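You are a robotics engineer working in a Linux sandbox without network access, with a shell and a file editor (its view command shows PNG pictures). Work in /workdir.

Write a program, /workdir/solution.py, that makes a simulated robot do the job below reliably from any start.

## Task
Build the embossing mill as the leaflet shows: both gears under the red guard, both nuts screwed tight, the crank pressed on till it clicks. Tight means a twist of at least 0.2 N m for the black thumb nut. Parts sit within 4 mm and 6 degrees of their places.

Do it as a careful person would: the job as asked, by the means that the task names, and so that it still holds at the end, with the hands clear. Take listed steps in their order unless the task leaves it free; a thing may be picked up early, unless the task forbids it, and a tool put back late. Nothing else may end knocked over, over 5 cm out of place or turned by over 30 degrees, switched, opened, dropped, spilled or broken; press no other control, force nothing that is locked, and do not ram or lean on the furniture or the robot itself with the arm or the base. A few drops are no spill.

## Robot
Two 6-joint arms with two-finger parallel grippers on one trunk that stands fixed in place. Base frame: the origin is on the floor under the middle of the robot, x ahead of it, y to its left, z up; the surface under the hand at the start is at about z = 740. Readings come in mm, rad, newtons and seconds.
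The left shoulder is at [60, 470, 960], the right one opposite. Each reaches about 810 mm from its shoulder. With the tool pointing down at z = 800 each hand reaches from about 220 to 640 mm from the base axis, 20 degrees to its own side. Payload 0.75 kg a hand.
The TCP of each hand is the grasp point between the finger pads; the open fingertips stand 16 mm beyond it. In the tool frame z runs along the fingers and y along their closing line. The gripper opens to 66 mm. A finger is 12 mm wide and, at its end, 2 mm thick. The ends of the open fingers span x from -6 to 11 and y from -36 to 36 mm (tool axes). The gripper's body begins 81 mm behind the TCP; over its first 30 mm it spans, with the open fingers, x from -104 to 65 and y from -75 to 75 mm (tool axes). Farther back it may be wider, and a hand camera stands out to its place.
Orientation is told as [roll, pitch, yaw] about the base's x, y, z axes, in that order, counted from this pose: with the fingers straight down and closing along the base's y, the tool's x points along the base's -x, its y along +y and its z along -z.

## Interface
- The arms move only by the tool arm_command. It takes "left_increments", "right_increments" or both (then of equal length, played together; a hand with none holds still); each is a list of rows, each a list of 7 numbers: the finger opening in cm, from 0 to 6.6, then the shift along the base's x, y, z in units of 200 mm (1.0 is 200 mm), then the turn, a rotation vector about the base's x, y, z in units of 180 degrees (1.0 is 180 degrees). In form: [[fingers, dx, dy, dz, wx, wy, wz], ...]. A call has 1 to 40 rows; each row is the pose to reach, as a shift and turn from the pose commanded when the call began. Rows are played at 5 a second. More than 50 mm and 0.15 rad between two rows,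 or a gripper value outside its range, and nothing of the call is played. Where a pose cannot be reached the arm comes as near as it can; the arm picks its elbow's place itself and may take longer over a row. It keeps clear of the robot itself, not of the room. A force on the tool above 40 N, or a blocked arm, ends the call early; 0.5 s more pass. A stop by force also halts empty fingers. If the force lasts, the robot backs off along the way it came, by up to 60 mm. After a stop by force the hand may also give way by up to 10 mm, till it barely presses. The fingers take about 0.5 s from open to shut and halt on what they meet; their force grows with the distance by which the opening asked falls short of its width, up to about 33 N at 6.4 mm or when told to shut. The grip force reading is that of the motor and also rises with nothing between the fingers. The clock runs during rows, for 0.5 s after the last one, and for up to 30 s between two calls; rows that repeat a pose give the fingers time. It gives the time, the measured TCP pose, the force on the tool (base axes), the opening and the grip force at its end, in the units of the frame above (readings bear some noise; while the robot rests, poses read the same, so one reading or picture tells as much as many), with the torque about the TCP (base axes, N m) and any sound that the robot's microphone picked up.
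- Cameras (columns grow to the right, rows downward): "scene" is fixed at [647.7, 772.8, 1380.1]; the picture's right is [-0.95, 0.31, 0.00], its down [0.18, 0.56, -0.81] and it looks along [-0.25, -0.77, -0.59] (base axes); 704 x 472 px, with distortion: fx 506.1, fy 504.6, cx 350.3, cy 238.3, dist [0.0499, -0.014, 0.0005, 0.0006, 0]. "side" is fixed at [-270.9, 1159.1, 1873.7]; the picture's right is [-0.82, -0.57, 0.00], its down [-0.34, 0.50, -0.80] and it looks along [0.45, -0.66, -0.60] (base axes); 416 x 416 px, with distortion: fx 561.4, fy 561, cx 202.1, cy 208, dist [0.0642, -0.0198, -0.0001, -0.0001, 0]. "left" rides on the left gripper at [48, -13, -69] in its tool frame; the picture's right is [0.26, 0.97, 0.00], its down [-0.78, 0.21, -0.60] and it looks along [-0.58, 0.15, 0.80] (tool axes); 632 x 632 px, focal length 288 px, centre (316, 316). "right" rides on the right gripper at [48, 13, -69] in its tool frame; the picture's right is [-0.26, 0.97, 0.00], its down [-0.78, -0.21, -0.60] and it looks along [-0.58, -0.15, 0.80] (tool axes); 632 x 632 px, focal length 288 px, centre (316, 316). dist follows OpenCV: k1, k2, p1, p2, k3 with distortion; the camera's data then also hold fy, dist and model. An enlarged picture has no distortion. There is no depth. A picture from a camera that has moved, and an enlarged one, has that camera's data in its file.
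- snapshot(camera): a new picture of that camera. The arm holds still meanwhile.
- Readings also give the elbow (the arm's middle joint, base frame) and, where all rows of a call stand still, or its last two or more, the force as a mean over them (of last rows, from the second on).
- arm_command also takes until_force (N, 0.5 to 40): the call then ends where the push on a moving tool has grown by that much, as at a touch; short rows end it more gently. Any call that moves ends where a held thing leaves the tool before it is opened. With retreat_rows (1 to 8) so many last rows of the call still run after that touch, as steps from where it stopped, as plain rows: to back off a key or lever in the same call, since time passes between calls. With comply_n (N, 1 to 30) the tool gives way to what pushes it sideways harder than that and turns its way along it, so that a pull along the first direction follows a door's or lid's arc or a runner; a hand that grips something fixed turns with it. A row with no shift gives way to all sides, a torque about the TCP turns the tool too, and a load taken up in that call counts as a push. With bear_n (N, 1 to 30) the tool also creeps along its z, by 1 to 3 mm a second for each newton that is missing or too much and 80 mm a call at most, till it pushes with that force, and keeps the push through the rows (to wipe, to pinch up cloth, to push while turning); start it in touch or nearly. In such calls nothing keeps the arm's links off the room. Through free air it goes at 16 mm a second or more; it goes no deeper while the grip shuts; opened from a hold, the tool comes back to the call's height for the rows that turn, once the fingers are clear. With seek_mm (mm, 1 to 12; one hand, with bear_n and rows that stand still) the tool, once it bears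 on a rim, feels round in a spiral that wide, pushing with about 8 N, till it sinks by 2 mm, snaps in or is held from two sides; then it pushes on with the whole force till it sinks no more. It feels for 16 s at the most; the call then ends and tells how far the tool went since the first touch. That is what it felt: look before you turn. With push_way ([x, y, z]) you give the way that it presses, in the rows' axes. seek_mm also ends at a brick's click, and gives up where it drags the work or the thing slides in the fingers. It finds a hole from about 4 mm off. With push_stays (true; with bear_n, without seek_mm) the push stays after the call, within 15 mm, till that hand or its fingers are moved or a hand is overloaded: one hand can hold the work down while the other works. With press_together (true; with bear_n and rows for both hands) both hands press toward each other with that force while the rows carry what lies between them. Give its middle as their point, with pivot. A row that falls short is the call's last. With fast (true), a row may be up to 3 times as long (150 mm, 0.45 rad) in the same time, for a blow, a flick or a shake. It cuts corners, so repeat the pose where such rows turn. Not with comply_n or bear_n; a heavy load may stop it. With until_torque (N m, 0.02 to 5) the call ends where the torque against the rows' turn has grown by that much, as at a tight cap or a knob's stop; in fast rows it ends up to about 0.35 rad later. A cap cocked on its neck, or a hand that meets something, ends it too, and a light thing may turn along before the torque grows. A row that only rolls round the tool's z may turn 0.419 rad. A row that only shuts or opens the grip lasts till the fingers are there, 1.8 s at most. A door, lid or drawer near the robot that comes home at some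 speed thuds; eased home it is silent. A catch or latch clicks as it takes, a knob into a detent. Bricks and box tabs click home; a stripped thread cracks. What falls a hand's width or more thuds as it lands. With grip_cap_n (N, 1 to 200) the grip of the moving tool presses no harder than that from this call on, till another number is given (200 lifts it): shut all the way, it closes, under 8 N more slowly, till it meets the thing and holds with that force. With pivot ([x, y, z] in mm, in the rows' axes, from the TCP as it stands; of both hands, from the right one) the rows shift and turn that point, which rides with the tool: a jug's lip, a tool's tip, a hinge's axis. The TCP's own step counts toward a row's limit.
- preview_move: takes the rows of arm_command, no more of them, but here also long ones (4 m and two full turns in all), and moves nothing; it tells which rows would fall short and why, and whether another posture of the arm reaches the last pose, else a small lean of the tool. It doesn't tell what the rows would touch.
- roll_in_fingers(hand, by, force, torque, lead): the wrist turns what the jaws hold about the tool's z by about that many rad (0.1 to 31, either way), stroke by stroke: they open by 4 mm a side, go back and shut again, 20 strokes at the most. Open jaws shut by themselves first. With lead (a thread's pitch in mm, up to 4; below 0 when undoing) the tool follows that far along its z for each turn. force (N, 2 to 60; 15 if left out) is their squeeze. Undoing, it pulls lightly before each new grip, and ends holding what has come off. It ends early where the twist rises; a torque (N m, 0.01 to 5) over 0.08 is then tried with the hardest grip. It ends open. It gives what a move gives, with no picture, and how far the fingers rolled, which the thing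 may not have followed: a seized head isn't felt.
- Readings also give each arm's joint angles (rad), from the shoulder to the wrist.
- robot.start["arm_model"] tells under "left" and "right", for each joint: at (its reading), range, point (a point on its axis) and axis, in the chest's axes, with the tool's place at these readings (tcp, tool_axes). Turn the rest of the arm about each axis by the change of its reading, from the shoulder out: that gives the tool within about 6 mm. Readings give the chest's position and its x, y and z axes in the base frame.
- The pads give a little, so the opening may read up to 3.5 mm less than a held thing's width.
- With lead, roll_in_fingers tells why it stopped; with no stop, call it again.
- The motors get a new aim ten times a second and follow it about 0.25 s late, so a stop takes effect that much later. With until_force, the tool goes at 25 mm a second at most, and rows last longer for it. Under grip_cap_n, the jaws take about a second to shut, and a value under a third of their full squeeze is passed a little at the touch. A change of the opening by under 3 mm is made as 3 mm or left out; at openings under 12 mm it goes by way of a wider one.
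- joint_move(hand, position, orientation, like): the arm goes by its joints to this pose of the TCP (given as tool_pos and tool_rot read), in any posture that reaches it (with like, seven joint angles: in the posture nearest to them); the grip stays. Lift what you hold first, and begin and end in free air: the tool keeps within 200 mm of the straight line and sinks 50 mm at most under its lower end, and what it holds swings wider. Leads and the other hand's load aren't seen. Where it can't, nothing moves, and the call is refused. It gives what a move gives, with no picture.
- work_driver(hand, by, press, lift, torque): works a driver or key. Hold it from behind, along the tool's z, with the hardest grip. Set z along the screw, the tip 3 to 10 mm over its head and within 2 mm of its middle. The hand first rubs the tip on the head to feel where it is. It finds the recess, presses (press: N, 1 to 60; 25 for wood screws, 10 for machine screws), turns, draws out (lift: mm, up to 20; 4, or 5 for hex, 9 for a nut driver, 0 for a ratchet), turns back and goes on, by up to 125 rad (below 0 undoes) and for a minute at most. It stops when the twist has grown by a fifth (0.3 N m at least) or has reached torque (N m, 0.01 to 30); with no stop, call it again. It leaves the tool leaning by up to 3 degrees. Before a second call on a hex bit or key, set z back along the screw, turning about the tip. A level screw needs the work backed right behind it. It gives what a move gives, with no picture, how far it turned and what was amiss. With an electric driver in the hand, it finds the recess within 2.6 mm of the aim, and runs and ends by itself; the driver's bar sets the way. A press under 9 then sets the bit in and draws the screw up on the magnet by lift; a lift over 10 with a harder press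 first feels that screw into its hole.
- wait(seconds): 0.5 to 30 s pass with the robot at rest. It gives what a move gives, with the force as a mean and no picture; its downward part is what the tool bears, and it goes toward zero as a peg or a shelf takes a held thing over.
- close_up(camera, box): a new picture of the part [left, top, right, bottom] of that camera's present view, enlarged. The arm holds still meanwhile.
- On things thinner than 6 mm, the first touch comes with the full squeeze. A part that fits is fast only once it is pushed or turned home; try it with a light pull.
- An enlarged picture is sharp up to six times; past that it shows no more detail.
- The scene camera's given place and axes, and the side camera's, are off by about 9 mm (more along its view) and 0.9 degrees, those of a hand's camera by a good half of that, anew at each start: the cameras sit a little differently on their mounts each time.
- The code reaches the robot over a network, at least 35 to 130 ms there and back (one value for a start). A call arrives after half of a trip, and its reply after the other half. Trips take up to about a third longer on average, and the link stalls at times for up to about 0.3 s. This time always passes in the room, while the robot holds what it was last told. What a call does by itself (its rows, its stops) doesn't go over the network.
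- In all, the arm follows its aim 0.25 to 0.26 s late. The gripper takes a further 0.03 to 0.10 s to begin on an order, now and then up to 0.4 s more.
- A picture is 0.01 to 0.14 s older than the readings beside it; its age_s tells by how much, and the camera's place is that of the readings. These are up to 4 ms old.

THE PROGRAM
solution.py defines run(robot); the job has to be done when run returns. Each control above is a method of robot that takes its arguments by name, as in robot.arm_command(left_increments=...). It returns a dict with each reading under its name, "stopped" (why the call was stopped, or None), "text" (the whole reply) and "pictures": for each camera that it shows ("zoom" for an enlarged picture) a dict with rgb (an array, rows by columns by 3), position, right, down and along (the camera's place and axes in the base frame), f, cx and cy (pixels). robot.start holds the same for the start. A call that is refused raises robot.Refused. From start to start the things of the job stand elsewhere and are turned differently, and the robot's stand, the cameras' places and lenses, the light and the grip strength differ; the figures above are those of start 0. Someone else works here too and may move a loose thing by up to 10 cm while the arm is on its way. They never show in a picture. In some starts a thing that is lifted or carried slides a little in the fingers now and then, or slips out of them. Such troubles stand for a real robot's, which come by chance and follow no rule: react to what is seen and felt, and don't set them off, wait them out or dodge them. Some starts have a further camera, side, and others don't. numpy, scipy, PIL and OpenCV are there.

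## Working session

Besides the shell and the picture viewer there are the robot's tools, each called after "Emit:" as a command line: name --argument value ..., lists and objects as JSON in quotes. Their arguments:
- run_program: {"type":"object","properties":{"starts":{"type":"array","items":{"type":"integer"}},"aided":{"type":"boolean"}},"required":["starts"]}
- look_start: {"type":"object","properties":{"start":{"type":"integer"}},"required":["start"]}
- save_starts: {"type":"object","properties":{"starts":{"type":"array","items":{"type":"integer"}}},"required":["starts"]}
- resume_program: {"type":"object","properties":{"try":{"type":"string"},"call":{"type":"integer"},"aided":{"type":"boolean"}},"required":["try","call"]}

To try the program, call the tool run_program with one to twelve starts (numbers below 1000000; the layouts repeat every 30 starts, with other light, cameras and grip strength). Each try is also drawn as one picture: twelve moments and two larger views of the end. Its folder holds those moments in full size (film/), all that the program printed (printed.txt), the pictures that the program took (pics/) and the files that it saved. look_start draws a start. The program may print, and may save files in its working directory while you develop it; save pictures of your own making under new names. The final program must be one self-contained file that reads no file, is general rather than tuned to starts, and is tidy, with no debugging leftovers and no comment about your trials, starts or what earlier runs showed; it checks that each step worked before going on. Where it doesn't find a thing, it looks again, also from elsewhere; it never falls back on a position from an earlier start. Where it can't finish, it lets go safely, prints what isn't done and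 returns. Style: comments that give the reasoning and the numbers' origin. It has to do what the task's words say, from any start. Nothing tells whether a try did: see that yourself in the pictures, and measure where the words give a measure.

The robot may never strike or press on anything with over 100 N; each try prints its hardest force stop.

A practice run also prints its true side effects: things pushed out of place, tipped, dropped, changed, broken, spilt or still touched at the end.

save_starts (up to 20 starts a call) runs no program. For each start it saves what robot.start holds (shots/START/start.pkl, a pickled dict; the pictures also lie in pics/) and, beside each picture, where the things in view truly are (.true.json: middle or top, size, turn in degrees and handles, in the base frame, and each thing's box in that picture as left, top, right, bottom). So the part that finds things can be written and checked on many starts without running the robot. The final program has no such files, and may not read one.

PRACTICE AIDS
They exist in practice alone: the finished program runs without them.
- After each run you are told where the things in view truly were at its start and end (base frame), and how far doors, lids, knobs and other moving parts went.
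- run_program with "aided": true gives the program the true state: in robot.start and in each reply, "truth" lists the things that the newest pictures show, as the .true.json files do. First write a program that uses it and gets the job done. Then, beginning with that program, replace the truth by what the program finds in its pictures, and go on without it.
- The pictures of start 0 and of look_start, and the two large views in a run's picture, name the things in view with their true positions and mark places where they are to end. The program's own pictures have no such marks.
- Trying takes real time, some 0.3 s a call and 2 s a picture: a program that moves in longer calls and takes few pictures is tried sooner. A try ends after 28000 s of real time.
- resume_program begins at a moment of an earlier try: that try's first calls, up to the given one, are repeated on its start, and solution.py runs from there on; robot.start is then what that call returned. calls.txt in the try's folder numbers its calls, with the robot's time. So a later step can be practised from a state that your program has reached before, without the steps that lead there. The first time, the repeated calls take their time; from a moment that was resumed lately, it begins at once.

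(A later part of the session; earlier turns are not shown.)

```bash
cd /workdir && cat src/k_shoving.py dev/x_full.py dev/x_fetch.py dev/x_fetch2.py dev/lg.sh
```

```text
# ----------------------------------------------------------------------------------------
# A part may lie so that no grip reaches it. The shut fingertips can still bear on its top, from
# any side, and shove it nearer or round: they grip better than the table does.
# ----------------------------------------------------------------------------------------

SHOVE_N = 8.0


class Shove:
    """The tool's poses at its two ends, and the pose in which it should leave the part."""

    def __init__(self, cost, arm, start, end, goal):
        self.cost, self.arm, self.start, self.end, self.goal = cost, arm, start, end, goal

    def meets(self, thing, other):
        """Whether the hand or the shoved thing would come nearer to the other than to the table."""
        points = np.vstack([apply(T, hand_points(0)) for T in (self.start, self.end)] + [apply(self.goal, thing.shape.skin) + 6 * UP])
        return clearance(points, np.zeros(len(points)), [other]) < clearance(points, np.zeros(len(points)), [])


def slides(thing, things):
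    """Yields (point on its top, a move of that point, the part's pose after it) for free ways."""
    def room(T):        # taken a little above the face on which it slides
        return clearance(apply(T, shape.skin) + 3 * UP, np.zeros(len(shape.skin)), things)

    def off_it(points):
        return shape.distance(apply(inv(thing.T), points))

    shape, T = thing.shape, grounded(thing, things)
    tops, centre = apply(thing.T, shape.skin), apply(T, shape.middle)
    tops = tops[off_it(tops + 8 * UP) > 7]
    for step in np.insert(circle(min(shape.radius / 5, 9), sides=8), 2, 0, 1):      # well within a face
        tops = tops[off_it(tops + step) < 2]
    ways, least = np.insert(circle(1.0, sides=12), 2, 0, 1), min(room(T), 2) - 1
    for k, way in itertools.product(set((tops @ ways[::2].T).argmax(0)) if len(tops) else (), ways):
        place = np.r_[centre[:2], 0]
        for mm in range(10, 110, 10):
            place = dragged(place, (tops[k] - centre)[:2], 10 * way[:2], 0, shape.radius / 2)
            after = pose((*place[:2], centre[2]), rot_z(place[2])) @ pose(-centre) @ T
            if room(after) < least:
                break
            if mm % 20 == 0:
                yield tops[k], mm * way, after


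def shoving_hand(arms, thing, things, touch, move):
    """(cost, arm, start, end) for the tips to make this move, or None."""
    options = []
    for arm in arms:
        heading = np.arctan2(*(touch - arm.shoulder)[1::-1])
        for tilt, side, roll in itertools.product((0.2, 0.5, 0.7, 0.83, 0.95), (-0.4, 0, 0.4), range(4)):
            R = rot_z(heading + side) @ rot_y(-tilt) @ rot_z(roll * np.pi / 2) @ DOWN
            T = by_the_tips(touch + (5 * abs(R[2, 0]) + abs(R[2, 1])) * UP, R)      # on their lower corner
            options.append((lifting(arm, np.array([T, shifted(T, move)])).max(), arm, T, shifted(T, move)))
    for cost, arm, start, end in sorted(options, key=lambda option: option[0])[:20]:
        way = [shifted(start, UP * 45), start, shifted(start, move / 2), end]
        if (cost < np.inf and hand_clearance(shifted(start, UP * 4), 0, [thing]) > 2
                and all(hand_clearance(T, 0, things) > 2 for T in way)):
            return cost, arm, start, end
    return None


def overreach(arm, tools):
    """By how many mm the best of these poses is too far for the arm with its shoulder at the stop."""
    tools = tools[-tools[:, 2, 2] > np.cos(58 * DEG)]
    wrists = tools[:, :3, 3] - HAND_LENGTH * tools[:, :3, 2] - arm.shoulder
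    elbow = rot_y(arm.high[1] - 0.1) @ UPPER_ARM
    return (np.hypot(np.hypot(wrists[:, 0], wrists[:, 1]) - elbow[0], wrists[:, 2] - elbow[2]) - FOREARM).min(initial=200)


def plan_shove(arms, thing, things):
    """The shove that leaves the part easiest to grip, or nearest to that. None if there is none."""
    kind, others = thing.kind, [other for other in things if other is not thing]
    fixtures = [other for other in others if not other.kind]

    def hope(T):
        distance = min(norm(apply(T, kind.shape.middle) - arm.shoulder) for arm in arms)
        return max(min(overreach(arm, T @ kind.grips) for arm in arms), -60) / 6 + distance / 15 - 37

    shoves = []
    for promise, touch, move, after in sorted(((hope(slide[2]), *slide) for slide in slides(thing, others)), key=lambda slide: slide[0]):
        hand = shoving_hand(arms, thing, others, touch, move)
        if hand:
            grip = min(pick_costs(arm, Thing(kind.shape, after, kind), fixtures).min() for arm in arms)
            shoves.append(Shove(promise + min(grip, 8) + hand[0], *hand[1:], after))
        if len(shoves) == 10:
            break
    return min(shoves, key=lambda shove: shove.cost, default=None)
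import os,pickle,sys,time,json,traceback,resource
np.set_printoptions(suppress=True,linewidth=250,precision=1,floatmode='fixed')
START=int(os.getcwd().split('start')[-1].split('_')[0]); LOG=open('log.txt','w'); os.makedirs('fit',exist_ok=True)
class Counted:
    calls=0; clock=0
    def __init__(s,robot): s.r=robot; s.start=robot.start; s.Refused=robot.Refused
    def __getattr__(s,k):
        f=getattr(s.r,k)
        def g(**kw):
            Counted.calls+=1; r=f(**kw); Counted.last=r; Counted.clock=r.get('clock',Counted.clock)
            if k not in('snapshot','close_up'):
                t=said(r)
                if t: note('    SAID',k,t[:300])
            return r
        return g
NSHOW=[0]; SURVEYS={}
def note(*a,show=None,trace=False,survey=None):
    tag=''
    if show and show[2] is not None:
        view,shape,T=show; img=np.ascontiguousarray(view.rgb[:,:,::-1]); _,_,uv,n=outline(shape,T,view,view.fingers())
        for p,b in zip(uv,n):
            t=np.array([b[1],-b[0]])*2; cv2.line(img,tuple(np.round((p-t)*16).astype(int)),tuple(np.round((p+t)*16).astype(int)),(0,255,0),1,cv2.LINE_AA,4)
        NSHOW[0]+=1; tag=f'#{NSHOW[0]}'; cv2.imwrite(f'fit/{NSHOW[0]:03d}.jpg',img,[cv2.IMWRITE_JPEG_QUALITY,80])
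    if trace: tag=' @'+'>'.join(f.name for f in traceback.extract_tb(sys.exc_info()[2])[1:] if f.name!='<lambda>')
    if survey: tag=f'cpu {time.process_time():.0f}'
    print(f'{Counted.calls}',*[round(float(x),2) if isinstance(x,(float,np.floating)) else x for x in a],tag,file=LOG,flush=True)
def said(r): return ' | '.join(l for l in r['text'].split('\n') if l.strip() and not l.startswith(('left_','right_','chest','clock','left j','right j','stops so far'))).strip()
class Saver(pickle.Pickler):
    def persistent_id(s,o):
        if isinstance(o,Counted): return 'robot'
        if isinstance(o,Kind): return 'kind '+o.name
        if isinstance(o,Shape):
            for k,v in SHAPES.items():
                if v is o: return 'shape '+k
        if isinstance(o,type) and o.__name__ in globals() and globals()[o.__name__] is o: return 'class '+o.__name__
def checkpoint(job,name):
    Saver(open(f'ck_{Counted.calls}.pkl','wb')).dump(job); note('CHECKPOINT',name,Counted.clock,'cpu',round(time.process_time()),'MB',resource.getrusage(resource.RUSAGE_SELF).ru_maxrss//1024)
def restore(robot,path):
    class L(pickle.Unpickler):
        def persistent_load(s,p): return robot if p=='robot' else {'kind':KINDS,'shape':SHAPES,'class':globals()}[p.split()[0]][p.split()[1]]
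    Counted.calls=int(path.split('ck_')[1][:-4]); return L(open(path,'rb')).load()
_View=View.__init__; VLOG=open('views.txt','w')
def _logged(s,arm,data):
    _View(s,arm,data); print(json.dumps(dict(c=Counted.calls,arm=arm.name,q=list(s.q),gap=s.gap,f=s.f,centre=list(s.centre),errors=list(arm.errors),mount=arm.mount.tolist())),file=VLOG,flush=True)
View.__init__=_logged
_run=run
def run(robot):
    robot=Counted(robot)
    try:
        if robot.start.get('clock',1)==0:
            pickle.dump({k:v for k,v in robot.start.items()},open('start.pkl','wb')); _run(robot)
        else:
            path=json.load(open('/workdir/dev/resume.json'))[str(START)]; job=restore(robot,path)
            robot.start=pickle.load(open(os.path.dirname(path)+'/start.pkl','rb')); pickle.dump(robot.start,open('start.pkl','wb'))
            try:
                if job.busy: job.busy.rest()
                if not job.seats[0].thing: job.persist(job.slide_base,24); checkpoint(job,'dragged')
                job.assemble(); print('built')
            except Setback as e: print('Stopped',e)
            finally: job.leave()
    except Exception:
        note('EXC',traceback.format_exc()[-1200:]); print('EXC')
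    note('END',Counted.clock,'cpu',round(time.process_time()))
def _assemble(self):
    def far(p): return min(norm(p.centre()[:2]-a.shoulder[:2]) for a in self.arms)
    def one(kind):
        parts=[p for p in self.loose_parts() if p.kind is kind and far(p)>650]
        seat=next((s for s in self.seats if s.kind is kind and not s.done),None)
        if not parts or not seat: return True
        if kind.name not in('guard','table'): seat=None
        try:
            if seat: self.bring(seat,parts)
            else:
                st=plan(self.arms,parts[0],None,self.base.T,self.things,self.keep_free())
                if st: note('PLAN',kind.name,st.cost,parts[0].centre()); self.pick(st.arm,parts[0],st.grip); self.put_down(st.arm,st.goal)
                else:
                    h=self.hindrances(parts[0]); note('NOPLAN',kind.name,len(h))
                    if not self.clear_away(h):
                        sh=plan_shove(self.arms,parts[0],self.things); note('PLAN SHOVE',kind.name,sh and sh.cost)
                        if not sh: return True
                        self.shove(parts[0],sh)
        finally: pass
        return False
    for name in ('guard','table','bronze','spacer','white','nut'):
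        try: self.persist(lambda: one(KINDS[name]),12)
        except Setback as e: note('GAVEUP',name,e)
        checkpoint(self,'f'+name)
Job.assemble=_assemble
Job.slide_base=lambda self: True
_plan=plan
def plan(arms,thing,seat,base,things,keep_free=()): return _plan(arms,thing,None,base,things,keep_free)
#!/bin/bash
# short story of runs
for r in "$@"; do echo "== $r"; grep -E "SETBACK|SAID|EXC|NARROW|SURPRISE|^[0-9]+ FIT|CLEAR|END" $r/log.txt | sed -E 's/\(the readings are from after the stop\)//; s/; the commanded pose is now the measured one//; s/ +/ /g; s/SAID arm_command//; s/stopped in row [0-9]+ //' | grep -v "torque grew" | cut -c1-150 | awk '{k=$0; sub(/^[0-9]+ /,"",k); if(k==p){n++}else{if(n)print "   x" n+1; n=0; print}; p=k} END{if(n)print "   x" n+1}'; grep CHECKPOINT $r/log.txt | awk '{printf "%s:%s@%d ",$3,$1,$4} END{print "cpu",$6,"MB",$8}'; done
```

Emit:
run_program --starts '[153,154,161,162,156,169]'

```text
start 153: the program ran to its end; ended at 265 s after 153 calls; force stops 0; side effects: none; picture: runs/034_start153/film.png
truly, at the start (base frame, mm): mill base middle [451.0, 15.0, 798.0], turned 40.0 degrees; bronze bearing middle [391.0, 156.0, 747.0], turned -15.0 degrees; bronze bearing middle [589.0, 247.0, 755.0], turned -50.0 degrees; black spacer bearing middle [252.0, 144.0, 755.0], turned 31.0 degrees; black spacer bearing middle [547.0, 239.0, 763.0], turned 3.0 degrees; white top bearing middle [485.0, 271.0, 757.0], turned 8.0 degrees; white top bearing middle [548.0, 316.0, 757.0], turned 59.0 degrees; plain steel roller middle [432.0, -261.0, 769.0], turned 173.0 degrees; engraved brass roller middle [498.0, -279.0, 769.0], turned 173.0 degrees; top plate middle [587.0, -271.0, 760.0], turned -97.0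 degrees; feed table middle [642.0, 361.0, 778.0], turned -87.0 degrees; feed table middle [678.0, 273.0, 778.0], turned -110.0 degrees; gear guard middle [665.0, 80.0, 749.0], turned -143.0 degrees; black thumb nut middle [302.0, 167.0, 747.0], turned 120.0 degrees; black thumb nut middle [537.0, 398.0, 755.0], turned -44.0 degrees; crank middle [569.0, -401.0, 758.0], turned -7.0 degrees
truly, at the end (base frame, mm): mill base middle [451.0, 15.0, 798.0], turned 40.0 degrees; bronze bearing middle [391.0, 156.0, 747.0], turned -15.0 degrees; bronze bearing middle [589.0, 247.0, 755.0], turned -50.0 degrees; black spacer bearing middle [252.0, 144.0, 755.0], turned 31.0 degrees; black spacer bearing middle [547.0, 239.0, 763.0], turned 3.0 degrees; white top bearing middle [485.0, 271.0, 757.0], turned 8.0 degrees; white top bearing middle [548.0, 316.0, 757.0], turned 59.0 degrees; plain steel roller middle [432.0, -261.0, 769.0], turned 173.0 degrees; engraved brass roller middle [498.0, -279.0, 769.0], turned 173.0 degrees; top plate middle [587.0, -271.0, 760.0], turned -97.0 degrees; feed table middle [642.0, 361.0, 778.0], turned -87.0 degrees; feed table middle [401.0, 449.0, 770.0], turned 45.0 degrees; gear guard middle [312.0, 288.0, 749.0], turned 113.0 degrees; black thumb nut middle [302.0, 167.0, 747.0], turned 120.0 degrees; black thumb nut middle [537.0, 398.0, 755.0], turned -44.0 degrees; crank middle [569.0, -401.0, 758.0], turned -7.0 degrees
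The embossing mill is built.

start 154: the program ran to its end; ended at 425 s after 245 calls; force stops 0; side effects: none; picture: runs/034_start154/film.png
truly, at the start (base frame, mm): mill base middle [470.0, -26.0, 798.0], turned -65.0 degrees; bronze bearing middle [432.0, 142.0, 755.0], turned -48.0 degrees; bronze bearing middle [513.0, 125.0, 752.0], turned 146.0 degrees; black spacer bearing middle [387.0, 188.0, 750.0], turned 50.0 degrees; black spacer bearing middle [528.0, 402.0, 760.0], turned -47.0 degrees; white top bearing middle [466.0, 248.0, 757.0], turned -37.0 degrees; white top bearing middle [543.0, 316.0, 757.0], turned -55.0 degrees; plain steel roller middle [456.0, -251.0, 769.0], turned 179.0 degrees; engraved brass roller middle [523.0, -261.0, 769.0], turned 179.0 degrees; top plate middle [611.0, -244.0, 760.0], turned -91.0 degrees; feed table middle [727.0, 284.0, 760.0], turned 11.0 degrees; feed table middle [580.0, 235.0, 778.0], turned -83.0 degrees; gear guard middle [687.0, 214.0, 754.0], turned 155.0 degrees; black thumb nut middle [465.0, 375.0, 755.0], turned 130.0 degrees; black thumb nut middle [490.0, 191.0, 755.0], turned -48.0 degrees; crank middle [608.0, -374.0, 758.0], turned -1.0 degrees
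truly, at the end (base frame, mm): mill base middle [470.0, -26.0, 798.0], turned -65.0 degrees; bronze bearing middle [432.0, 142.0, 755.0], turned -48.0 degrees; bronze bearing middle [513.0, 125.0, 752.0], turned 146.0 degrees; black spacer bearing middle [387.0, 188.0, 750.0], turned 50.0 degrees; black spacer bearing middle [528.0, 402.0, 760.0], turned -48.0 degrees; white top bearing middle [466.0, 248.0, 757.0], turned -37.0 degrees; white top bearing middle [543.0, 316.0, 757.0], turned -55.0 degrees; plain steel roller middle [456.0, -251.0, 769.0], turned 179.0 degrees; engraved brass roller middle [523.0, -261.0, 769.0], turned 179.0 degrees; top plate middle [611.0, -244.0, 760.0], turned -91.0 degrees; feed table middle [297.0, 345.0, 760.0], turned 157.0 degrees; feed table middle [294.0, 197.0, 770.0], turned -135.0 degrees; gear guard middle [670.0, 439.0, 749.0], turned 78.0 degrees; black thumb nut middle [465.0, 375.0, 755.0], turned 130.0 degrees; black thumb nut middle [490.0, 191.0, 755.0], turned -48.0 degrees; crank middle [608.0, -374.0, 758.0], turned -1.0 degrees
The embossing mill is built.

start 161: the program ran to its end; ended at 505 s after 262 calls; force stops 0; side effects: none; picture: runs/034_start161/film.png
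truly, at the start (base frame, mm): mill base middle [553.0, -4.0, 798.0], turned -108.0 degrees; bronze bearing middle [322.0, 133.0, 747.0], turned -94.0 degrees; bronze bearing middle [552.0, 156.0, 755.0], turned -127.0 degrees; black spacer bearing middle [450.0, 127.0, 760.0], turned -23.0 degrees; black spacer bearing middle [575.0, 343.0, 763.0], turned -124.0 degrees; white top bearing middle [435.0, 251.0, 757.0], turned 69.0 degrees; white top bearing middle [563.0, 415.0, 750.0], turned -55.0 degrees; plain steel roller middle [464.0, -258.0, 769.0], turned 172.0 degrees; engraved brass roller middle [529.0, -277.0, 769.0], turned 172.0 degrees; top plate middle [619.0, -270.0, 760.0], turned -98.0 degrees; feed table middle [673.0, 375.0, 778.0], turned 66.0 degrees; feed table middle [603.0, 246.0, 778.0], turned -163.0 degrees; gear guard middle [707.0, 235.0, 749.0], turned -109.0 degrees; black thumb nut middle [440.0, 206.0, 755.0], turned 105.0 degrees; black thumb nut middle [531.0, 240.0, 755.0], turned -81.0 degrees; crank middle [599.0, -400.0, 758.0], turned -8.0 degrees
truly, at the end (base frame, mm): mill base middle [553.0, -4.0, 798.0], turned -108.0 degrees; bronze bearing middle [322.0, 133.0, 747.0], turned -94.0 degrees; bronze bearing middle [545.0, 158.0, 755.0], turned -127.0 degrees; black spacer bearing middle [450.0, 132.0, 760.0], turned -20.0 degrees; black spacer bearing middle [459.0, 450.0, 755.0], turned -89.0 degrees; white top bearing middle [429.0, 255.0, 757.0], turned 68.0 degrees; white top bearing middle [563.0, 415.0, 750.0], turned -55.0 degrees; plain steel roller middle [464.0, -258.0, 769.0], turned 172.0 degrees; engraved brass roller middle [529.0, -277.0, 769.0], turned 172.0 degrees; top plate middle [619.0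, -270.0, 760.0], turned -98.0 degrees; feed table middle [362.0, 303.0, 770.0], turned 24.0 degrees; feed table middle [314.0, 371.0, 770.0], turned 22.0 degrees; gear guard middle [652.0, 473.0, 749.0], turned -99.0 degrees; black thumb nut middle [433.0, 209.0, 755.0], turned 104.0 degrees; black thumb nut middle [303.0, 249.0, 747.0], turned -124.0 degrees; crank middle [599.0, -400.0, 758.0], turned -8.0 degrees
The embossing mill is built.

start 162: the program ran to its end; ended at 413 s after 300 calls; force stops 0; side effects: none; picture: runs/034_start162/film.png
truly, at the start (base frame, mm): mill base middle [619.0, -111.0, 798.0], turned 1.0 degrees; bronze bearing middle [461.0, 86.0, 755.0], turned 93.0 degrees; bronze bearing middle [605.0, 160.0, 755.0], turned -161.0 degrees; black spacer bearing middle [359.0, 109.0, 755.0], turned -13.0 degrees; black spacer bearing middle [568.0, 293.0, 763.0], turned -25.0 degrees; white top bearing middle [487.0, 251.0, 757.0], turned -6.0 degrees; white top bearing middle [544.0, 347.0, 756.0], turned 153.0 degrees; plain steel roller middle [484.0, -304.0, 769.0], turned 175.0 degrees; engraved brass roller middle [550.0, -319.0, 769.0], turned 175.0 degrees; top plate middle [638.0, -307.0, 760.0], turned -95.0 degrees; feed table middle [647.0, 380.0, 755.0], turned 0.0 degrees; feed table middle [763.0, 282.0, 755.0], turned -81.0 degrees; gear guard middle [573.0, 235.0, 797.0], turned 0.0 degrees; black thumb nut middle [414.0, 79.0, 747.0], turned 123.0 degrees; black thumb nut middle [629.0, 257.0, 755.0], turned -107.0 degrees; crank middle [626.0, -437.0, 758.0], turned -5.0 degrees
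truly, at the end (base frame, mm): mill base middle [619.0, -111.0, 798.0], turned 1.0 degrees; bronze bearing middle [461.0, 86.0, 755.0], turned 93.0 degrees; bronze bearing middle [605.0, 160.0, 755.0], turned -161.0 degrees; black spacer bearing middle [359.0, 109.0, 755.0], turned -13.0 degrees; black spacer bearing middle [568.0, 293.0, 763.0], turned -25.0 degrees; white top bearing middle [487.0, 251.0, 757.0], turned -6.0 degrees; white top bearing middle [544.0, 347.0, 756.0], turned 153.0 degrees; plain steel roller middle [484.0, -304.0, 769.0], turned 175.0 degrees; engraved brass roller middle [550.0, -319.0, 769.0], turned 175.0 degrees; top plate middle [638.0, -307.0, 760.0], turned -95.0 degrees; feed table middle [647.0, 380.0, 755.0], turned 0.0 degrees; feed table middle [763.0, 282.0, 755.0], turned -81.0 degrees; gear guard middle [573.0, 235.0, 797.0], turned 0.0 degrees; black thumb nut middle [414.0, 79.0, 747.0], turned 123.0 degrees; black thumb nut middle [629.0, 257.0, 755.0], turned -107.0 degrees; crank middle [626.0, -437.0, 758.0], turned -5.0 degrees
The embossing mill is built.

start 156: the program ran to its end; ended at 257 s after 157 calls; force stops 0; side effects: none; picture: runs/034_start156/film.png
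truly, at the start (base frame, mm): mill base middle [605.0, -40.0, 798.0], turned 99.0 degrees; bronze bearing middle [424.0, 162.0, 755.0], turned -40.0 degrees; bronze bearing middle [521.0, 150.0, 755.0], turned 103.0 degrees; black spacer bearing middle [457.0, 263.0, 763.0], turned 128.0 degrees; black spacer bearing middle [635.0, 117.0, 750.0], turned 87.0 degrees; white top bearing middle [322.0, 132.0, 749.0], turned -117.0 degrees; white top bearing middle [561.0, 212.0, 757.0], turned 176.0 degrees; plain steel roller middle [437.0, -301.0, 769.0], turned -170.0 degrees; engraved brass roller middle [504.0, -298.0, 769.0], turned -170.0 degrees; top plate middle [587.0, -264.0, 760.0], turned -80.0 degrees; feed table middle [719.0, 272.0, 760.0], turned -154.0 degrees; feed table middle [584.0, 270.0, 778.0], turned 176.0 degrees; gear guard middle [625.0, 197.0, 797.0], turned -27.0 degrees; black thumb nut middle [439.0, 328.0, 755.0], turned -80.0 degrees; black thumb nut middle [544.0, 386.0, 755.0], turned -16.0 degrees; crank middle [609.0, -393.0, 758.0], turned 10.0 degrees
truly, at the end (base frame, mm): mill base middle [605.0, -40.0, 798.0], turned 99.0 degrees; bronze bearing middle [424.0, 162.0, 755.0], turned -40.0 degrees; bronze bearing middle [521.0, 150.0, 755.0], turned 103.0 degrees; black spacer bearing middle [457.0, 263.0, 763.0], turned 128.0 degrees; black spacer bearing middle [345.0, 336.0, 750.0], turned 180.0 degrees; white top bearing middle [322.0, 132.0, 749.0], turned -117.0 degrees; white top bearing middle [561.0, 212.0, 757.0], turned 176.0 degrees; plain steel roller middle [437.0, -301.0, 769.0], turned -170.0 degrees; engraved brass roller middle [504.0, -298.0, 769.0], turned -170.0 degrees; top plate middle [587.0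, -264.0, 760.0], turned -80.0 degrees; feed table middle [307.0, 416.0, 760.0], turned 25.0 degrees; feed table middle [584.0, 270.0, 778.0], turned 176.0 degrees; gear guard middle [294.0, 260.0, 789.0], turned -45.0 degrees; black thumb nut middle [439.0, 328.0, 755.0], turned -80.0 degrees; black thumb nut middle [544.0, 386.0, 755.0], turned -16.0 degrees; crank middle [609.0, -393.0, 758.0], turned 10.0 degrees
The embossing mill is built.

start 169: the program ran to its end; ended at 522 s after 396 calls; force stops 0; side effects: none; picture: runs/034_start169/film.png
truly, at the start (base frame, mm): mill base middle [470.0, -129.0, 798.0], turned -20.0 degrees; bronze bearing middle [404.0, 72.0, 753.0], turned 90.0 degrees; bronze bearing middle [566.0, 126.0, 755.0], turned 35.0 degrees; black spacer bearing middle [316.0, 63.0, 755.0], turned -4.0 degrees; black spacer bearing middle [563.0, 26.0, 760.0], turned 3.0 degrees; white top bearing middle [462.0, 115.0, 757.0], turned 40.0 degrees; white top bearing middle [507.0, 20.0, 750.0], turned -74.0 degrees; plain steel roller middle [427.0, -379.0, 769.0], turned 175.0 degrees; engraved brass roller middle [493.0, -394.0, 769.0], turned 175.0 degrees; top plate middle [581.0, -383.0, 760.0], turned -95.0 degrees; feed table middle [641.0, 84.0, 778.0], turned 56.0 degrees; feed table middle [714.0, 176.0, 760.0], turned -168.0 degrees; gear guard middle [549.0, 183.0, 797.0], turned -123.0 degrees; black thumb nut middle [373.0, 131.0, 747.0], turned 67.0 degrees; black thumb nut middle [678.0, 248.0, 751.0], turned -170.0 degrees; crank middle [568.0, -514.0, 758.0], turned -5.0 degrees
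truly, at the end (base frame, mm): mill base middle [470.0, -129.0, 798.0], turned -20.0 degrees; bronze bearing middle [404.0, 72.0, 753.0], turned 90.0 degrees; bronze bearing middle [566.0, 126.0, 755.0], turned 35.0 degrees; black spacer bearing middle [316.0, 63.0, 755.0], turned -4.0 degrees; black spacer bearing middle [283.0, -315.0, 755.0], turned 179.0 degrees; white top bearing middle [462.0, 115.0, 757.0], turned 40.0 degrees; white top bearing middle [507.0, 20.0, 750.0], turned -74.0 degrees; plain steel roller middle [427.0, -379.0, 769.0], turned 175.0 degrees; engraved brass roller middle [493.0, -394.0, 769.0], turned 175.0 degrees; top plate middle [581.0, -383.0, 760.0], turned -95.0 degrees; feed table middle [463.0, 442.0, 770.0], turned -136.0 degrees; feed table middle [714.0, 176.0, 760.0], turned -168.0 degrees; gear guard middle [549.0, 183.0, 797.0], turned -123.0 degrees; black thumb nut middle [373.0, 131.0, 747.0], turned 67.0 degrees; black thumb nut middle [328.0, 372.0, 753.0], turned -125.0 degrees; crank middle [568.0, -514.0, 758.0], turned -5.0 degrees
The embossing mill is built.
```

```bash
cd /workdir && cat src/e_arm.py src/l_hands.py
```

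```text
# ----------------------------------------------------------------------------------------
# One arm: its linkage, what its readings get wrong, and its moves.
# ----------------------------------------------------------------------------------------

REAL_JOINTS = [0, 1, 3, 4, 5, 6]            # the third of the seven readings is a fixed joint
UPPER_ARM = np.array([59.5, 0, 300.0])      # link lengths as in robot.start["arm_model"]
FOREARM, HAND_LENGTH = 300.0, 199.8
DOWN = np.diag([-1.0, 1.0, -1.0])           # the tool's axes at roll, pitch and yaw 0


class Linkage:
    def __init__(self, name, start):
        model = start['arm_model'][name]
        self.sign = -1 if name == 'left' else 1
        self.shoulder = np.add(start['chest position'], model['point'][1]).round()
        self.low, self.high = np.array(model['range'])[REAL_JOINTS].T

    def frames(self, q):
        """The tool's pose, with each joint's axis and a point on it."""
        s = self.sign
        R1 = rot_z(s * q[0])
        R2 = R1 @ rot_y(q[1])
        R3 = R2 @ rot_y(q[2])
        R4 = R3 @ rot_z(s * q[3])
        R6 = R4 @ rot_y(q[4]) @ rot_z(s * q[5])
        elbow = self.shoulder + R2 @ UPPER_ARM
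        wrist = elbow + FOREARM * R3[:, 2]
        axes = np.array([s * UP, R1[:, 1], R1[:, 1], s * R3[:, 2], R4[:, 1], s * R6[:, 2]])
        points = np.array([self.shoulder, self.shoulder, elbow, wrist, wrist, wrist])
        return pose(wrist + HAND_LENGTH * R6[:, 2], R6), axes, points

    def forward(self, q):
        return self.frames(q)[0]

    def inverse(self, T):
        """Joint angles (elbow up) for one pose or a stack of them; nan where it is too far."""
        R, w = T[..., :3, :3], T[..., :3, 3] - HAND_LENGTH * T[..., :3, 2] - self.shoulder
        upper, offset = norm(UPPER_ARM), np.arctan2(UPPER_ARM[0], UPPER_ARM[2])
        cosine = ((w * w).sum(-1) - upper ** 2 - FOREARM ** 2) / (2 * upper * FOREARM)
        bend = np.arccos(np.where(abs(cosine) <= 1, cosine, np.nan))
        heading = np.arctan2(w[..., 1], w[..., 0])
        lift = (np.arctan2(np.hypot(w[..., 0], w[..., 1]), w[..., 2]) - offset
                - np.arctan2(FOREARM * np.sin(bend), upper + FOREARM * np.cos(bend)))
        pitch = lift + bend + offset
        c, s = np.cos(heading), np.sin(heading)
        forearm = np.stack([np.stack([c * np.cos(pitch), s * np.cos(pitch), -np.sin(pitch)], -1),
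                            np.stack([-s, c, 0 * c], -1),
                            np.stack([c * np.sin(pitch), s * np.sin(pitch), np.cos(pitch)], -1)], -2)
        M = forearm @ R
        return np.stack([self.sign * heading, lift, bend + offset, self.sign * np.arctan2(M[..., 1, 2], M[..., 0, 2]),
                         np.arccos(M[..., 2, 2].clip(-1, 1)), self.sign * np.arctan2(M[..., 2, 1], -M[..., 2, 0])], -1)


# The joints' springiness (N m per rad), from how far the tool gives under known pushes.
STIFFNESS = np.array([170.0, 300.0, 500.0, 100.0, 300.0, 30.0])
# What the readings get wrong, as standard deviations over many pictures of a standing thing:
# six joint zeros (rad), the shoulder's place (mm) and its lean about x and y (rad).
READING_ERRORS = np.array([0.015, 0.007, 0.007, 0.065, 0.04, 0.035, 8, 8, 2, 0.006, 0.006])
ENCODER_NOISE = 0.0006          # rad: 4096 counts a turn, read to three decimals
ROW_MM, ROW_RAD = 46.0, 0.14    # just under the limits between two rows


def camera_pose(data):
    return pose(data['position'], Rotation.from_matrix(np.c_[data['right'], data['down'], data['along']]).as_matrix())


class Setback(Exception):
    """A step did not work out; the job looks again and plans anew."""


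class Arm(Linkage):
    def __init__(self, robot, name):
        super().__init__(name, robot.start)
        self.robot, self.name = robot, name
        self.errors = np.zeros(11)
        self.held = self.hold = None    # the thing in the fingers, and its pose in the tool's frame
        self.resistance = np.zeros(3)   # N, a force on the tool that the next move has to overcome
        self.hold_score = 0.0           # how well that pose fitted the last picture of it
        self.opening, self.squeeze = FULL_GAP, 200      # what is asked of the fingers
        self.trim = np.zeros(6)         # what the model of the joints' lag has missed of late
        self.clicks = 0                 # how often a catch was heard while this arm moved
        self.stalls = 0                 # how often it was stopped while it pulled the base
        self.read(robot.start)
        self.aim = self.q - self.lag(self.q, 0)
        self.pictures = 0
        self.mount = self.told_mount = inv(self.forward(self.q)) @ camera_pose(robot.start['pictures'][name])

    def read(self, reply):
        self.q = np.array(reply[self.name + '_joint angles'])[REAL_JOINTS]
        self.gap = reply[self.name + '_finger_gap']
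        self.force = np.array(reply[self.name + '_wrist_force'])
        self.twist = reply[self.name + '_wrist_torque'][2]
        self.clicks += any('heard' in line and ('snap' in line or 'click' in line) for line in reply['text'].splitlines())
        return reply

    def read_picture(self, data):
        """A picture comes without joint readings, but its camera's told place gives them away.
        Where the robot reckons that camera to sit on the hand is averaged over all pictures."""
        told = camera_pose(data)
        self.pictures += 1
        self.told_mount = nudge(self.told_mount, change(self.told_mount, inv(self.forward(self.q)) @ told) / self.pictures)
        self.q = self.q + wrap(self.inverse(told @ inv(self.told_mount)) - self.q)

    # --- where the hand truly is ---

    def footing(self, errors):
        R = rot_x(errors[9]) @ rot_y(errors[10])
        return pose(self.shoulder + errors[6:9] - R @ self.shoulder, R)

    def tool(self, q=None, errors=None):
        """The tool's true pose at these joint readings."""
        errors = self.errors if errors is None else errors
        return self.footing(errors) @ self.forward((self.q if q is None else q) + errors[:6])

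    def solve(self, T):
        """The joint readings at which the tool truly has this pose (or these poses)."""
        q = self.inverse(inv(self.footing(self.errors)) @ T) - self.errors[:6]
        q[..., 5] = wrap(q[..., 5])
        return q

    # --- moving ---

    def lag(self, q, way):
        """Reading minus command for joints at rest after moving `way` (-1 to 1 for each).

        The numbers are fitted to free moves: a sag with the weight on each joint, and a band
        of friction that the joint has to be pulled across whenever it turns round.
        """
        T, axes, points = self.frames(q)
        elbow, wrist = points[2], points[3]
        masses = ((0.8, 0.35 * self.shoulder + 0.65 * elbow, 1), (0.73, 0.475 * elbow + 0.525 * wrist, 2),
                  (0.715, apply(T, (-7, 0, -117)), 5))
        own = sum(np.cross(at - points, -9.81e-3 * kg * UP) * (np.arange(6) <= last)[:, None] for kg, at, last in masses)
        own = (own * axes).sum(1)
        load = self.resistance - UP * (self.held.kind.weight if self.held else 0.0)
        held = (np.cross(T[:3, 3] - points, load / 1000) * axes).sum(1)
        sag = np.array([0, 2.75 + 3.3 * own[1], 6, 13 * own[3], 0, 0]) / 1000 + held / STIFFNESS
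        band = np.array([2.7, 10.0 + 1.8 * (own[1] + held[1]), 6.5, 2.5, 4.2, 3.0]) / 1000
        return sag - band * way + self.trim

    def play(self, aims, **options):
        """Sends joint commands as rows. Gives the reason of a stop, or None."""
        for first in range(0, len(aims), 40):
            start = self.forward(self.aim)
            steps = [change(start, self.forward(aim)) for aim in aims[first:first + 40]]
            rows = [[self.opening / 10, *(d[:3] / 200), *(d[3:] / np.pi)] for d in steps]
            reply = self.read(self.robot.arm_command(**{self.name + '_increments': rows}, **options))
            self.aim = aims[first:first + 40][-1]
            if reply['stopped']:
                self.aim = self.q.copy()
                return reply['stopped']
        return None

    def row_size(self, a, b):
        """How many rows it takes at the least from one joint command to the next."""
        d = change(self.forward(a), self.forward(b))
        return max(norm(d[:3]) / ROW_MM, norm(d[3:]) / ROW_RAD, abs(b - a).max() / 0.2)

    def follow(self, path, hold=2, fast=False, ease=1, **options):
        """Goes through these joint readings, a row for each (`ease` rows for the first), leading
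        each joint by its lag."""
        if np.isnan(path).any():
            raise Setback('out of reach')
        aims, at, way = [], self.q, np.zeros(6)
        for q in path:
            moves = abs(q - at) > 0.001
            way, at = np.where(moves, np.sign(q - at), way), np.where(moves, q, at)
            aim = (q - self.lag(q, way)).clip(self.low + 0.02, self.high - 0.02)
            before = aims[-1] if aims else self.aim
            size = sum(self.row_size(before + (aim - before) * t, before + (aim - before) * (t + 0.5)) for t in (0, 0.5))
            n = int(size / (3 if fast else 1) * 1.05) + (1 if aims else ease)
            aims += [before + (aim - before) * (k + 1) / n for k in range(n)]
        # A joint left at the edge of its band would creep on, so the command ends in the middle.
        aims += [aims[-1]] * hold + [path[-1] - self.lag(path[-1], 0)]
        return self.play(aims, fast=fast, **options)

    def retrim(self, q):
        """After a move through free air to `q`. A third of the miss is bias, the rest is chance."""
        self.trim = (self.trim + (self.q - q) / 3).clip(-0.04, 0.04)

    def swing(self, goals, fast=False):
        """Goes by the joints through these readings, easing in and out."""
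        stops = [self.q] + list(goals)
        knots = np.r_[0, np.cumsum([sum(self.row_size(a + (b - a) * t, a + (b - a) * (t + 0.25)) for t in np.arange(4) / 4)
                                    for a, b in zip(stops, stops[1:])])]
        n = int(knots[-1] / (2.2 if fast else 0.8)) + 2
        t = np.arange(1, n + 1) / n
        along = knots[-1] * (t - 0.04 * np.sin(2 * np.pi * t))
        return self.follow(np.array([np.interp(along, knots, column) for column in np.transpose(stops)]).T, fast=fast)

    def line(self, T, step_mm=15.0, start=None):
        """Joint readings along the straight line to pose T."""
        start = self.tool() if start is None else start
        d = change(start, T)
        n = int(max(norm(d[:3]) / step_mm, norm(d[3:]) / 0.1)) + 1
        path = self.solve(np.array([nudge(start, d * (k + 1) / n) for k in range(n)]))
        path[:, 5] = self.q[5] + np.cumsum(wrap(np.diff(np.r_[self.q[5], path[:, 5]])))
        return path

    def settle(self, T, mm, tries=2):
        """Goes straight to T, and steps again till the readings are that near. Gives the miss."""
        for _ in range(tries):
            path = self.line(T)
            stopped = self.follow(path)
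            miss = change(self.tool(), T)
            if norm(miss[:3]) < 8:
                self.retrim(path[-1])
            note('settle', miss[:3], miss[3:] / DEG, (self.q - self.solve(T)) * 1000, stopped or '')
            if stopped or (norm(miss[:3]) < mm and norm(miss[3:]) < 0.01 * mm):
                break
        return miss

    def grip(self, opening, newtons=200):
        """Opens or shuts the fingers; 200 N stands for their full squeeze."""
        options = {} if newtons == self.squeeze else {'grip_cap_n': newtons}
        self.opening, self.squeeze = opening, newtons
        return self.play([self.aim] * 2, **options)

    def rest(self):
        """Sets the command anew to where the arm is: stops and feeling moves leave it unknown."""
        self.jump(self.q - self.lag(self.q, 0))

    def jump(self, aim):
        """Lets the robot go by its own path to a joint command."""
        self.aim, T = aim, self.forward(aim)
        angles = Rotation.from_matrix(T[:3, :3] @ DOWN).as_euler('xyz')
        self.read(self.robot.joint_move(hand=self.name, position=list(T[:3, 3]), orientation=list(angles),
                                        like=list(np.insert(self.aim, 2, 0))))
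# ----------------------------------------------------------------------------------------
# Getting about, looking, picking up and putting down.
# ----------------------------------------------------------------------------------------

EMPTY_GAP = 4.0     # shut fingers read less than this; the thinnest grip reads 6


class Hands:
    def __init__(self, robot):
        self.robot = robot
        self.arms = [Arm(robot, 'left'), Arm(robot, 'right')]
        self.calibration = Calibration(self.arms)
        self.base = Thing(SHAPES['base'], self.calibration.base(), KINDS['base'])
        self.things = []
        self.busy = None            # the arm that is not parked
        self.stalled = []           # steps in which pulls of the base were stopped of late
        self.chance = np.random.default_rng(1)

    def others(self, thing):
        return [other for other in self.things if other is not thing]

    def loose_parts(self):
        return [thing for thing in self.others(self.base) if thing.kind and thing.fitted is None]

    def fixed_things(self):
        return [thing for thing in self.things if thing not in self.loose_parts()]

    def neighbours(self, thing, mm):
        """The loose parts that come this near to a thing, nearest first."""
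        ground = Ground([thing])
        gaps = [(ground.room(other.corners()).min(), other) for other in self.loose_parts() if other is not thing]
        return [other for gap, other in sorted(gaps, key=lambda pair: pair[0]) if gap < mm]

    def hindrances(self, part):
        """The loose parts that are in the way of the grip that would be best without them."""
        loose, fixed = [other for other in self.loose_parts() if other is not part], self.fixed_things()
        costs = np.min([pick_costs(arm, part, fixed) for arm in self.arms], 0)
        T, width = grounded(part, fixed) @ part.kind.grips[costs.argmin()], part.kind.widths[costs.argmin()]
        return [other for other in loose if costs.min() < np.inf and best_opening(T, width, [other]) > best_opening(T, width, [])]

    def parking(self, arm):
        """High over its own side, out of the other arm's way."""
        return arm.inverse(pose((330, -400 * arm.sign, 1080), DOWN))

    def park(self):
        if self.busy:
            self.busy.swing(route(self.busy, self.parking(self.busy), self.things), fast=not self.busy.held)
            self.busy = None

    def travel(self, arm, T):
        if self.busy is not arm:
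            self.park()
            arm.jump(self.parking(arm))     # a stop of either hand resets both commands
        self.busy = arm
        goal = arm.solve(T)
        if np.isnan(goal).any():
            raise Setback('it is out of reach')
        stopped = arm.swing(route(arm, goal, self.things), fast=not arm.held)
        note('travel', change(arm.tool(), T)[:3], (arm.q - goal) * 1000, stopped or '')
< truncated lines 288-295 >
...   """(arm, tool pose) for looking at a point, unlike the `earlier` poses. None if there is none."""
        options = []
        for arm in arms:
            heading = np.arctan2(*(point - arm.shoulder)[1::-1])
            for tilt, side, roll, far in itertools.product((0, 0.25, 0.5, 0.75), (-0.8, 0, 0.8), (-1.5, 0, 1.5), (1, 1.3, 1.7)):
                R = rot_z(heading + side) @ rot_y(-tilt) @ rot_z(roll) @ DOWN
                # Seen nearly along the tool's axis, a thing shows clear of the fingers.
                way = R @ unit((-0.1, 0, 1))
                T = pose(point - way * distance * far - R @ arm.mount[:3, 3], R)
                cost = 3 * (far - 1) + 3 * abs(np.arccos(-way[2]) - 0.5) + 0.3 * abs(roll) + 0.5 * (arm is not self.busy)
                cost += sum(15 * max(R[:, 2] @ E[:3, 2] - 0.85, 0) + 2 * np.exp((R * E[:3, :3]).sum() - 3) for E in earlier)
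                options.append((cost + 0.3 * self.chance.random() + 0.5 * strain(arm, T[None])[0], arm, T))
        for cost, arm, T in sorted(options, key=lambda option: option[0]):
            eye = apply(T, arm.mount[:3, 3])
            sight = np.linspace(eye, point + 60 * unit(eye - point), 30)
            if (cost < np.inf and hand_clearance(T, FULL_GAP, self.things) > 15
                    and clearance(sight, np.zeros(30), self.things) > 6):
                return arm, T
        return None

    def tour(self, point, distance, count, arms=None):
        """Takes a camera to different viewpoints of a point, and yields the arm at each."""
        earlier = []
        for _ in range(count):
            choice = self.viewpoint(point, distance, arms or self.arms, earlier)
            if choice:
                arm, T = choice
                earlier.append(T)
                arm.opening = FULL_GAP
                self.travel(arm, T)
                yield arm

    def in_the_way(self, view, thing):
        if view.arm.held:
            view.arm.held.T = view.arm.tool(view.q) @ view.arm.hold
        return screens(view, thing, self.things)

    def place_mill(self):
        self.base.T = self.calibration.base()
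        for thing in self.things:
            if thing.fitted is not None:
                thing.T = self.base.T @ thing.fitted

    def see_base(self, arm, least=0.42):
        view = close_view(arm, self.base.corners(), 20)
        fit = self.calibration.fit_base(view, self.in_the_way(view, self.base))
        note('base', round(fit.score, 2), fit.count, show=(view, self.base.shape, fit.T))
        if fit.score < least or fit.count < 40:
            return False
        surprise = self.calibration.surprise(view, fit)
        if surprise > 35:       # the base has moved, unless the fit is a poor one
            note('   SURPRISE', surprise, fit.score)
            if fit.score < 0.53:
                return False
            self.calibration.loosen(15, 8)
        self.calibration.learn(view, fit)
        self.place_mill()
        return True

    def check_base(self, arm):
        if not self.see_base(arm):
            self.base.lost = True
            raise Setback('the base is not where it was')

    def see(self, arm, thing, slide, least=None):
        """Looks at a thing that should be about where it was. Gives how far off it is, or None."""
        view = close_view(arm, thing.corners(), slide + 8)
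        cov = thing.cov + spread(0.4 * slide, 0.5 * slide)
        fit = refine(thing.shape, thing.T, cov, view.camera(), view, self.in_the_way(view, thing), slide)
        note('see', thing.kind.name, round(fit.score, 2), fit.count, change(thing.T, fit.T)[:3], change(thing.T, fit.T)[3:] / DEG, fit.T[:3, 3],
             show=(view, thing.shape, inv(view.camera()) @ fit.T))
        if fit.score < (least or thing.kind.least) or fit.count * thing.shape.step < 2.5 * thing.shape.radius:
            return None
        moved = thing.kind.apart(thing.T, fit.T)
        thing.T, thing.cov = fit.T, fit.cov
        return moved

    def see_held(self, arm, view=None):
        """Measures how the part sits in the fingers. It is sought ever farther from where it sat
        till it shows about as well as it did before. False if it isn't seen."""
        thing = arm.held
        if arm.gap < EMPTY_GAP:
            raise Setback('it slipped out of the fingers')
        view = view or close_view(arm, apply(arm.tool() @ arm.hold, thing.shape.corners), 12)
        # Between the fingers it can slide and swing, but hardly go sideways.
        pinch = carry(arm.hold[:3, 3] - (TIP_X, 0, TIP_Z - 2))
        best = None
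        for slide, doubt, margin in ((0, 1, 0.0), (3, 1, 0.03), (10, 3, 0.08)):
            cov = pinch @ spread((2 * doubt, 0.4, 2 * doubt), (1.5, 5 * doubt, 1.5)) @ pinch.T
            fit = refine(thing.shape, arm.hold, cov, arm.mount, view, self.in_the_way(view, thing), slide)
            # A jump has to fit clearly better, and not just by showing fewer edges.
            if not best or (fit.score > best.score + margin and (fit.score - 0.15) * fit.count > (best.score - 0.15) * best.count):
                best = fit
            if best.score > max(thing.kind.least + 0.05, arm.hold_score - 0.1):
                break
        note('held', round(best.score, 2), slide, change(arm.hold, best.T)[:3], change(arm.hold, best.T)[3:] / DEG, arm.gap,
             show=(view, thing.shape, inv(arm.mount) @ best.T))
        if best.score < thing.kind.least:
            return False
        arm.hold, arm.hold_score = best.T, best.score
        return True

    # --- gripping ---

    def approach(self, arm, thing, g):
        """Brings the open hand to a little before the grip."""
        others = self.others(thing)
        T = grounded(thing, others) @ thing.kind.grips[g]
        arm.opening = best_opening(T, thing.kind.widths[g], others)[1]
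        for back in (75, 50, BACK_OFF):
            start = backed(T, back)
            if np.isfinite(strain(arm, start[None])[0]) and all(
                    hand_clearance(backed(T, b), arm.opening, others) > 3 for b in np.arange(back, BACK_OFF, -15)):
                break
        self.travel(arm, start)

    def check_place(self, arm, thing, slide, limit):
        moved = self.see(arm, thing, slide)
        thing.lost = moved is None
        if thing.lost or moved > limit:
            raise Setback('it is not where it was')

    def close_on(self, arm, thing, g):
        width = thing.kind.widths[g]
        arm.settle(thing.T @ thing.kind.grips[g], 2.5)
        arm.grip(0)
        note('gap', arm.gap, width)
        if not width - 4.5 < arm.gap < width + 3.5:
            raise Setback('the fingers did not close on it')

    def pick(self, arm, thing, g):
        G, others = thing.kind.grips[g], self.others(thing)
        thing.failed.append((thing.T @ G)[:3, :3])      # till it has been let go where it should
        self.approach(arm, thing, g)
        self.check_place(arm, thing, 8, 18)
        for other in self.neighbours(thing, 35):
            self.see(arm, other, 5, other.kind.clear)
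        cost, arm.opening = best_opening(grounded(thing, others) @ G, thing.kind.widths[g], others)
        if cost == np.inf or strain(arm, (thing.T @ G)[None])[0] == np.inf:
            raise Setback('there is no room for the fingers')
        arm.follow(arm.line(backed(thing.T @ G, 16)))
        self.check_place(arm, thing, 3, 6)
        self.close_on(arm, thing, g)
        # Shutting centres the part and squares it to the fingers; the rest of the miss stays.
        miss = change(inv(G), inv(arm.tool()) @ thing.T)
        arm.held, arm.hold, arm.hold_score = thing, nudge(inv(G), miss * (1, 0, 1, 0, 1, 0)), 0.9
        thing.origin = thing.T
        in_mill = Ground([self.base]).room(thing.centre()) == 0
        lift = max(40, in_mill * (TABLE_Z + STUD_TOP + 10 - thing.corners()[:, 2].min()))
        arm.follow(arm.line(shifted(arm.tool(), UP * lift)))
        if not self.see_held(arm):
            raise Setback('it does not show in the fingers')

    def withdraw(self, arm, mm=45.0):
        """Draws the open hand back along its fingers, or as much of that as it can."""
        for way in (backed(arm.tool(), mm), shifted(arm.tool(), UP * mm)):
            path = arm.line(way)
            if not np.isnan(path).any():
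                return arm.follow(path, hold=0)
        return arm.swing([raised(arm.q, mm / 500)])

    def let_go(self, arm, spare=7.0):
        thing, arm.held = arm.held, None
        thing.T, thing.cov = arm.tool() @ arm.hold, spread(2, 4)
        arm.grip(min(arm.gap + spare, FULL_GAP))

    def put_down(self, arm, place):
        thing = arm.held
        self.travel(arm, shifted(place, UP * 35) @ inv(arm.hold))
        self.see_held(arm)
        arm.follow(arm.line(shifted(place, UP * 8) @ inv(arm.hold)), hold=0)
        arm.follow(arm.line(shifted(place, -UP * 1.5) @ inv(arm.hold), 3.0))
        self.let_go(arm, 10)
        self.withdraw(arm)
        thing.failed = []
        self.check_place(arm, thing, 5, np.inf)

    def set_aside(self, arm, keep_free):
        """Puts down what the hand holds: on a free spot if that suits the grip, else where it was."""
        thing, others = arm.held, self.others(arm.held)
        places = lying_places(thing.kind, free_spots(self.arms, others + keep_free, thing.shape.radius))
        tools = np.reshape(places, (-1, 4, 4)) @ inv(arm.hold)
        costs = lifting(arm, tools)
        fitting = (places[k] for k in np.argsort(costs) if costs[k] < np.inf and hand_clearance(tools[k], arm.gap + 10, others) > 0)
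        self.put_down(arm, next(fitting, thing.origin))

    def find_again(self, thing, slide):
        """Looks at a thing from a good viewpoint, or from two if need be."""
        thing.lost = all(self.see(arm, thing, slide) is None for arm in self.tour(thing.centre(), 240, 2))
        if thing.lost:
            raise Setback('it is not where it was')

    def shove(self, thing, shove):
        arm, before = shove.arm, thing.centre()
        self.find_again(thing, 8)
        off = thing.centre() - before
        if norm(off) > 8:
            return
        self.travel(arm, shifted(shove.start, UP * 45))
        arm.grip(0)
        start, end = shifted(shove.start, off), shifted(shove.end, off)
        arm.settle(shifted(start, UP * 6), 3)
        arm.resistance = UP * SHOVE_N
        arm.follow(arm.line(start, 3.0))
        note('pressed', change(start, arm.tool())[:3], arm.force)
        arm.resistance = SHOVE_N * (UP - 0.6 * unit(change(start, end)[:3]))
        arm.follow(arm.line(end, 4.0, start))
        arm.resistance = np.zeros(3)
        note('shoved', change(end, arm.tool())[:3], arm.force, change(start, end)[:3], 'hoped', apply(shove.goal, thing.shape.middle), change(thing.T, shove.goal)[5] / DEG)
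        thing.T, thing.cov = shifted(shove.goal, off), spread((5, 5, 2), (3, 3, 10))
        arm.follow(arm.line(shifted(arm.tool(), UP * 45)))
        self.find_again(thing, 15)

    # --- sliding the base ---

    def pull(self, pin, step, count):
        """Makes one pull, or as much of it as a hand can follow. False if none can begin it."""
        kind, others = self.base.kind, self.others(self.base)
        near = np.flatnonzero(abs(apply_each(kind.grips, (TIP_X, 0, TIP_Z))[:, 0] - pin[0]) < 5)
        pins = apply_each(kind.grips[near], (TIP_X, 0, TIP_Z))[:, :2]
        places = [np.tile(self.calibration.place, (len(near), 1))]
        for _ in range(count):
            places.append(dragged(places[-1], pins, step))
        tools = np.array([[self.calibration.base(p) for p in row] for row in places]) @ kind.grips[near]
        options = []
        for arm in self.arms:
            costs = strain(arm, tools) + 2 * (1.3 - np.nan_to_num(arm.solve(tools)[..., 2])).clip(0, None)
            costs[0] += strain(arm, lifted(tools[0], -50 * tools[0, :, :3, 2]))
            costs[1:][abs(np.diff(arm.solve(tools)[..., 5], axis=0)) > 1] = np.inf
            costs = np.maximum.accumulate(costs)
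            # Pushing away from the shoulder meets the most friction in the joints.
            costs += max(unit(step) @ unit(tools[0, 0, :2, 3] - arm.shoulder[:2]), 0) + 0.4 * arm.stalls
            for k, n in enumerate(np.isfinite(costs).sum(0) - 1):
                if n >= min(count, 3):
                    options.append((costs[n, k] + kind.costs[near[k]] + 0.4 * (count - n), arm, k, n))
        for _, arm, k, n in sorted(options, key=lambda option: option[0]):
            if min(hand_clearance(T, 60, others) for T in tools[:n + 1:2, k]) > 4:
                break
        else:
            return False
        g = near[k]
        note('pull', arm.name, pin, step, count, n, kind.widths[g], np.arccos(-tools[0, k, 2, 2]) / DEG)
        arm.opening = min(kind.widths[g] + 16, FULL_GAP)
        start = next(T for T in (backed(tools[0, k], mm) for mm in (85, 70, 50)) if np.isfinite(strain(arm, T[None])[0]))
        self.travel(arm, start)
        self.check_base(arm)
        arm.follow(arm.line(backed(self.base.T @ kind.grips[g], 10)), hold=0)
        self.close_on(arm, self.base, g)
        for first in range(0, n, 5):
            places = [self.calibration.place]
            for _ in range(int(min(5, n - first) * norm(step) / DRAG_ROW_MM)):
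                places.append(dragged(places[-1], pins[k], unit(step) * DRAG_ROW_MM))
            path = arm.solve(np.array([self.calibration.base(p) for p in places[1:]]) @ kind.grips[g])
            if np.isnan(path).any() or abs(path[:, 5] - arm.q[5]).max() > 1:
                break
            # On the way out the shoulder's friction reads as an upward force, which lifting cancels.
            lift = 5 + 4 * unit(step) @ unit(arm.tool()[:2, 3] - arm.shoulder[:2])
            arm.resistance = -np.r_[DRAG_N * unit(step), lift]
            stopped = arm.follow(path, hold=1, ease=4)
            T = arm.tool() @ inv(kind.grips[g])
            note('  pulled', change(arm.tool(), arm.tool(path[-1]))[:3], arm.force, arm.gap, places[-1] * (1, 1, 1 / DEG), stopped or '')
            self.calibration.place = np.r_[T[:2, 3], places[-1][2] + wrap(np.arctan2(T[1, 0], T[0, 0]) - places[-1][2])]
            self.calibration.loosen(*((10, 8) if stopped else (4, 4)))
            self.place_mill()
            arm.stalls += bool(stopped)
            self.stalled = self.stalled + [step] if stopped else self.stalled[1:]
            if not self.see_base(arm) or stopped or arm.gap < kind.widths[g] - 4:
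                break
            note('    crept', change(arm.tool(), self.base.T @ kind.grips[g])[:3])
            if norm(change(arm.tool(), self.base.T @ kind.grips[g])[:3]) > 6:       # the fingers creep off the post
                break
        arm.resistance = np.zeros(3)
        arm.follow([arm.q], hold=0)
        arm.grip(min(kind.widths[g] + 16, FULL_GAP))
        self.withdraw(arm, 80)
        self.calibration.loosen(2, 2)
        self.check_base(arm)
        return True
```

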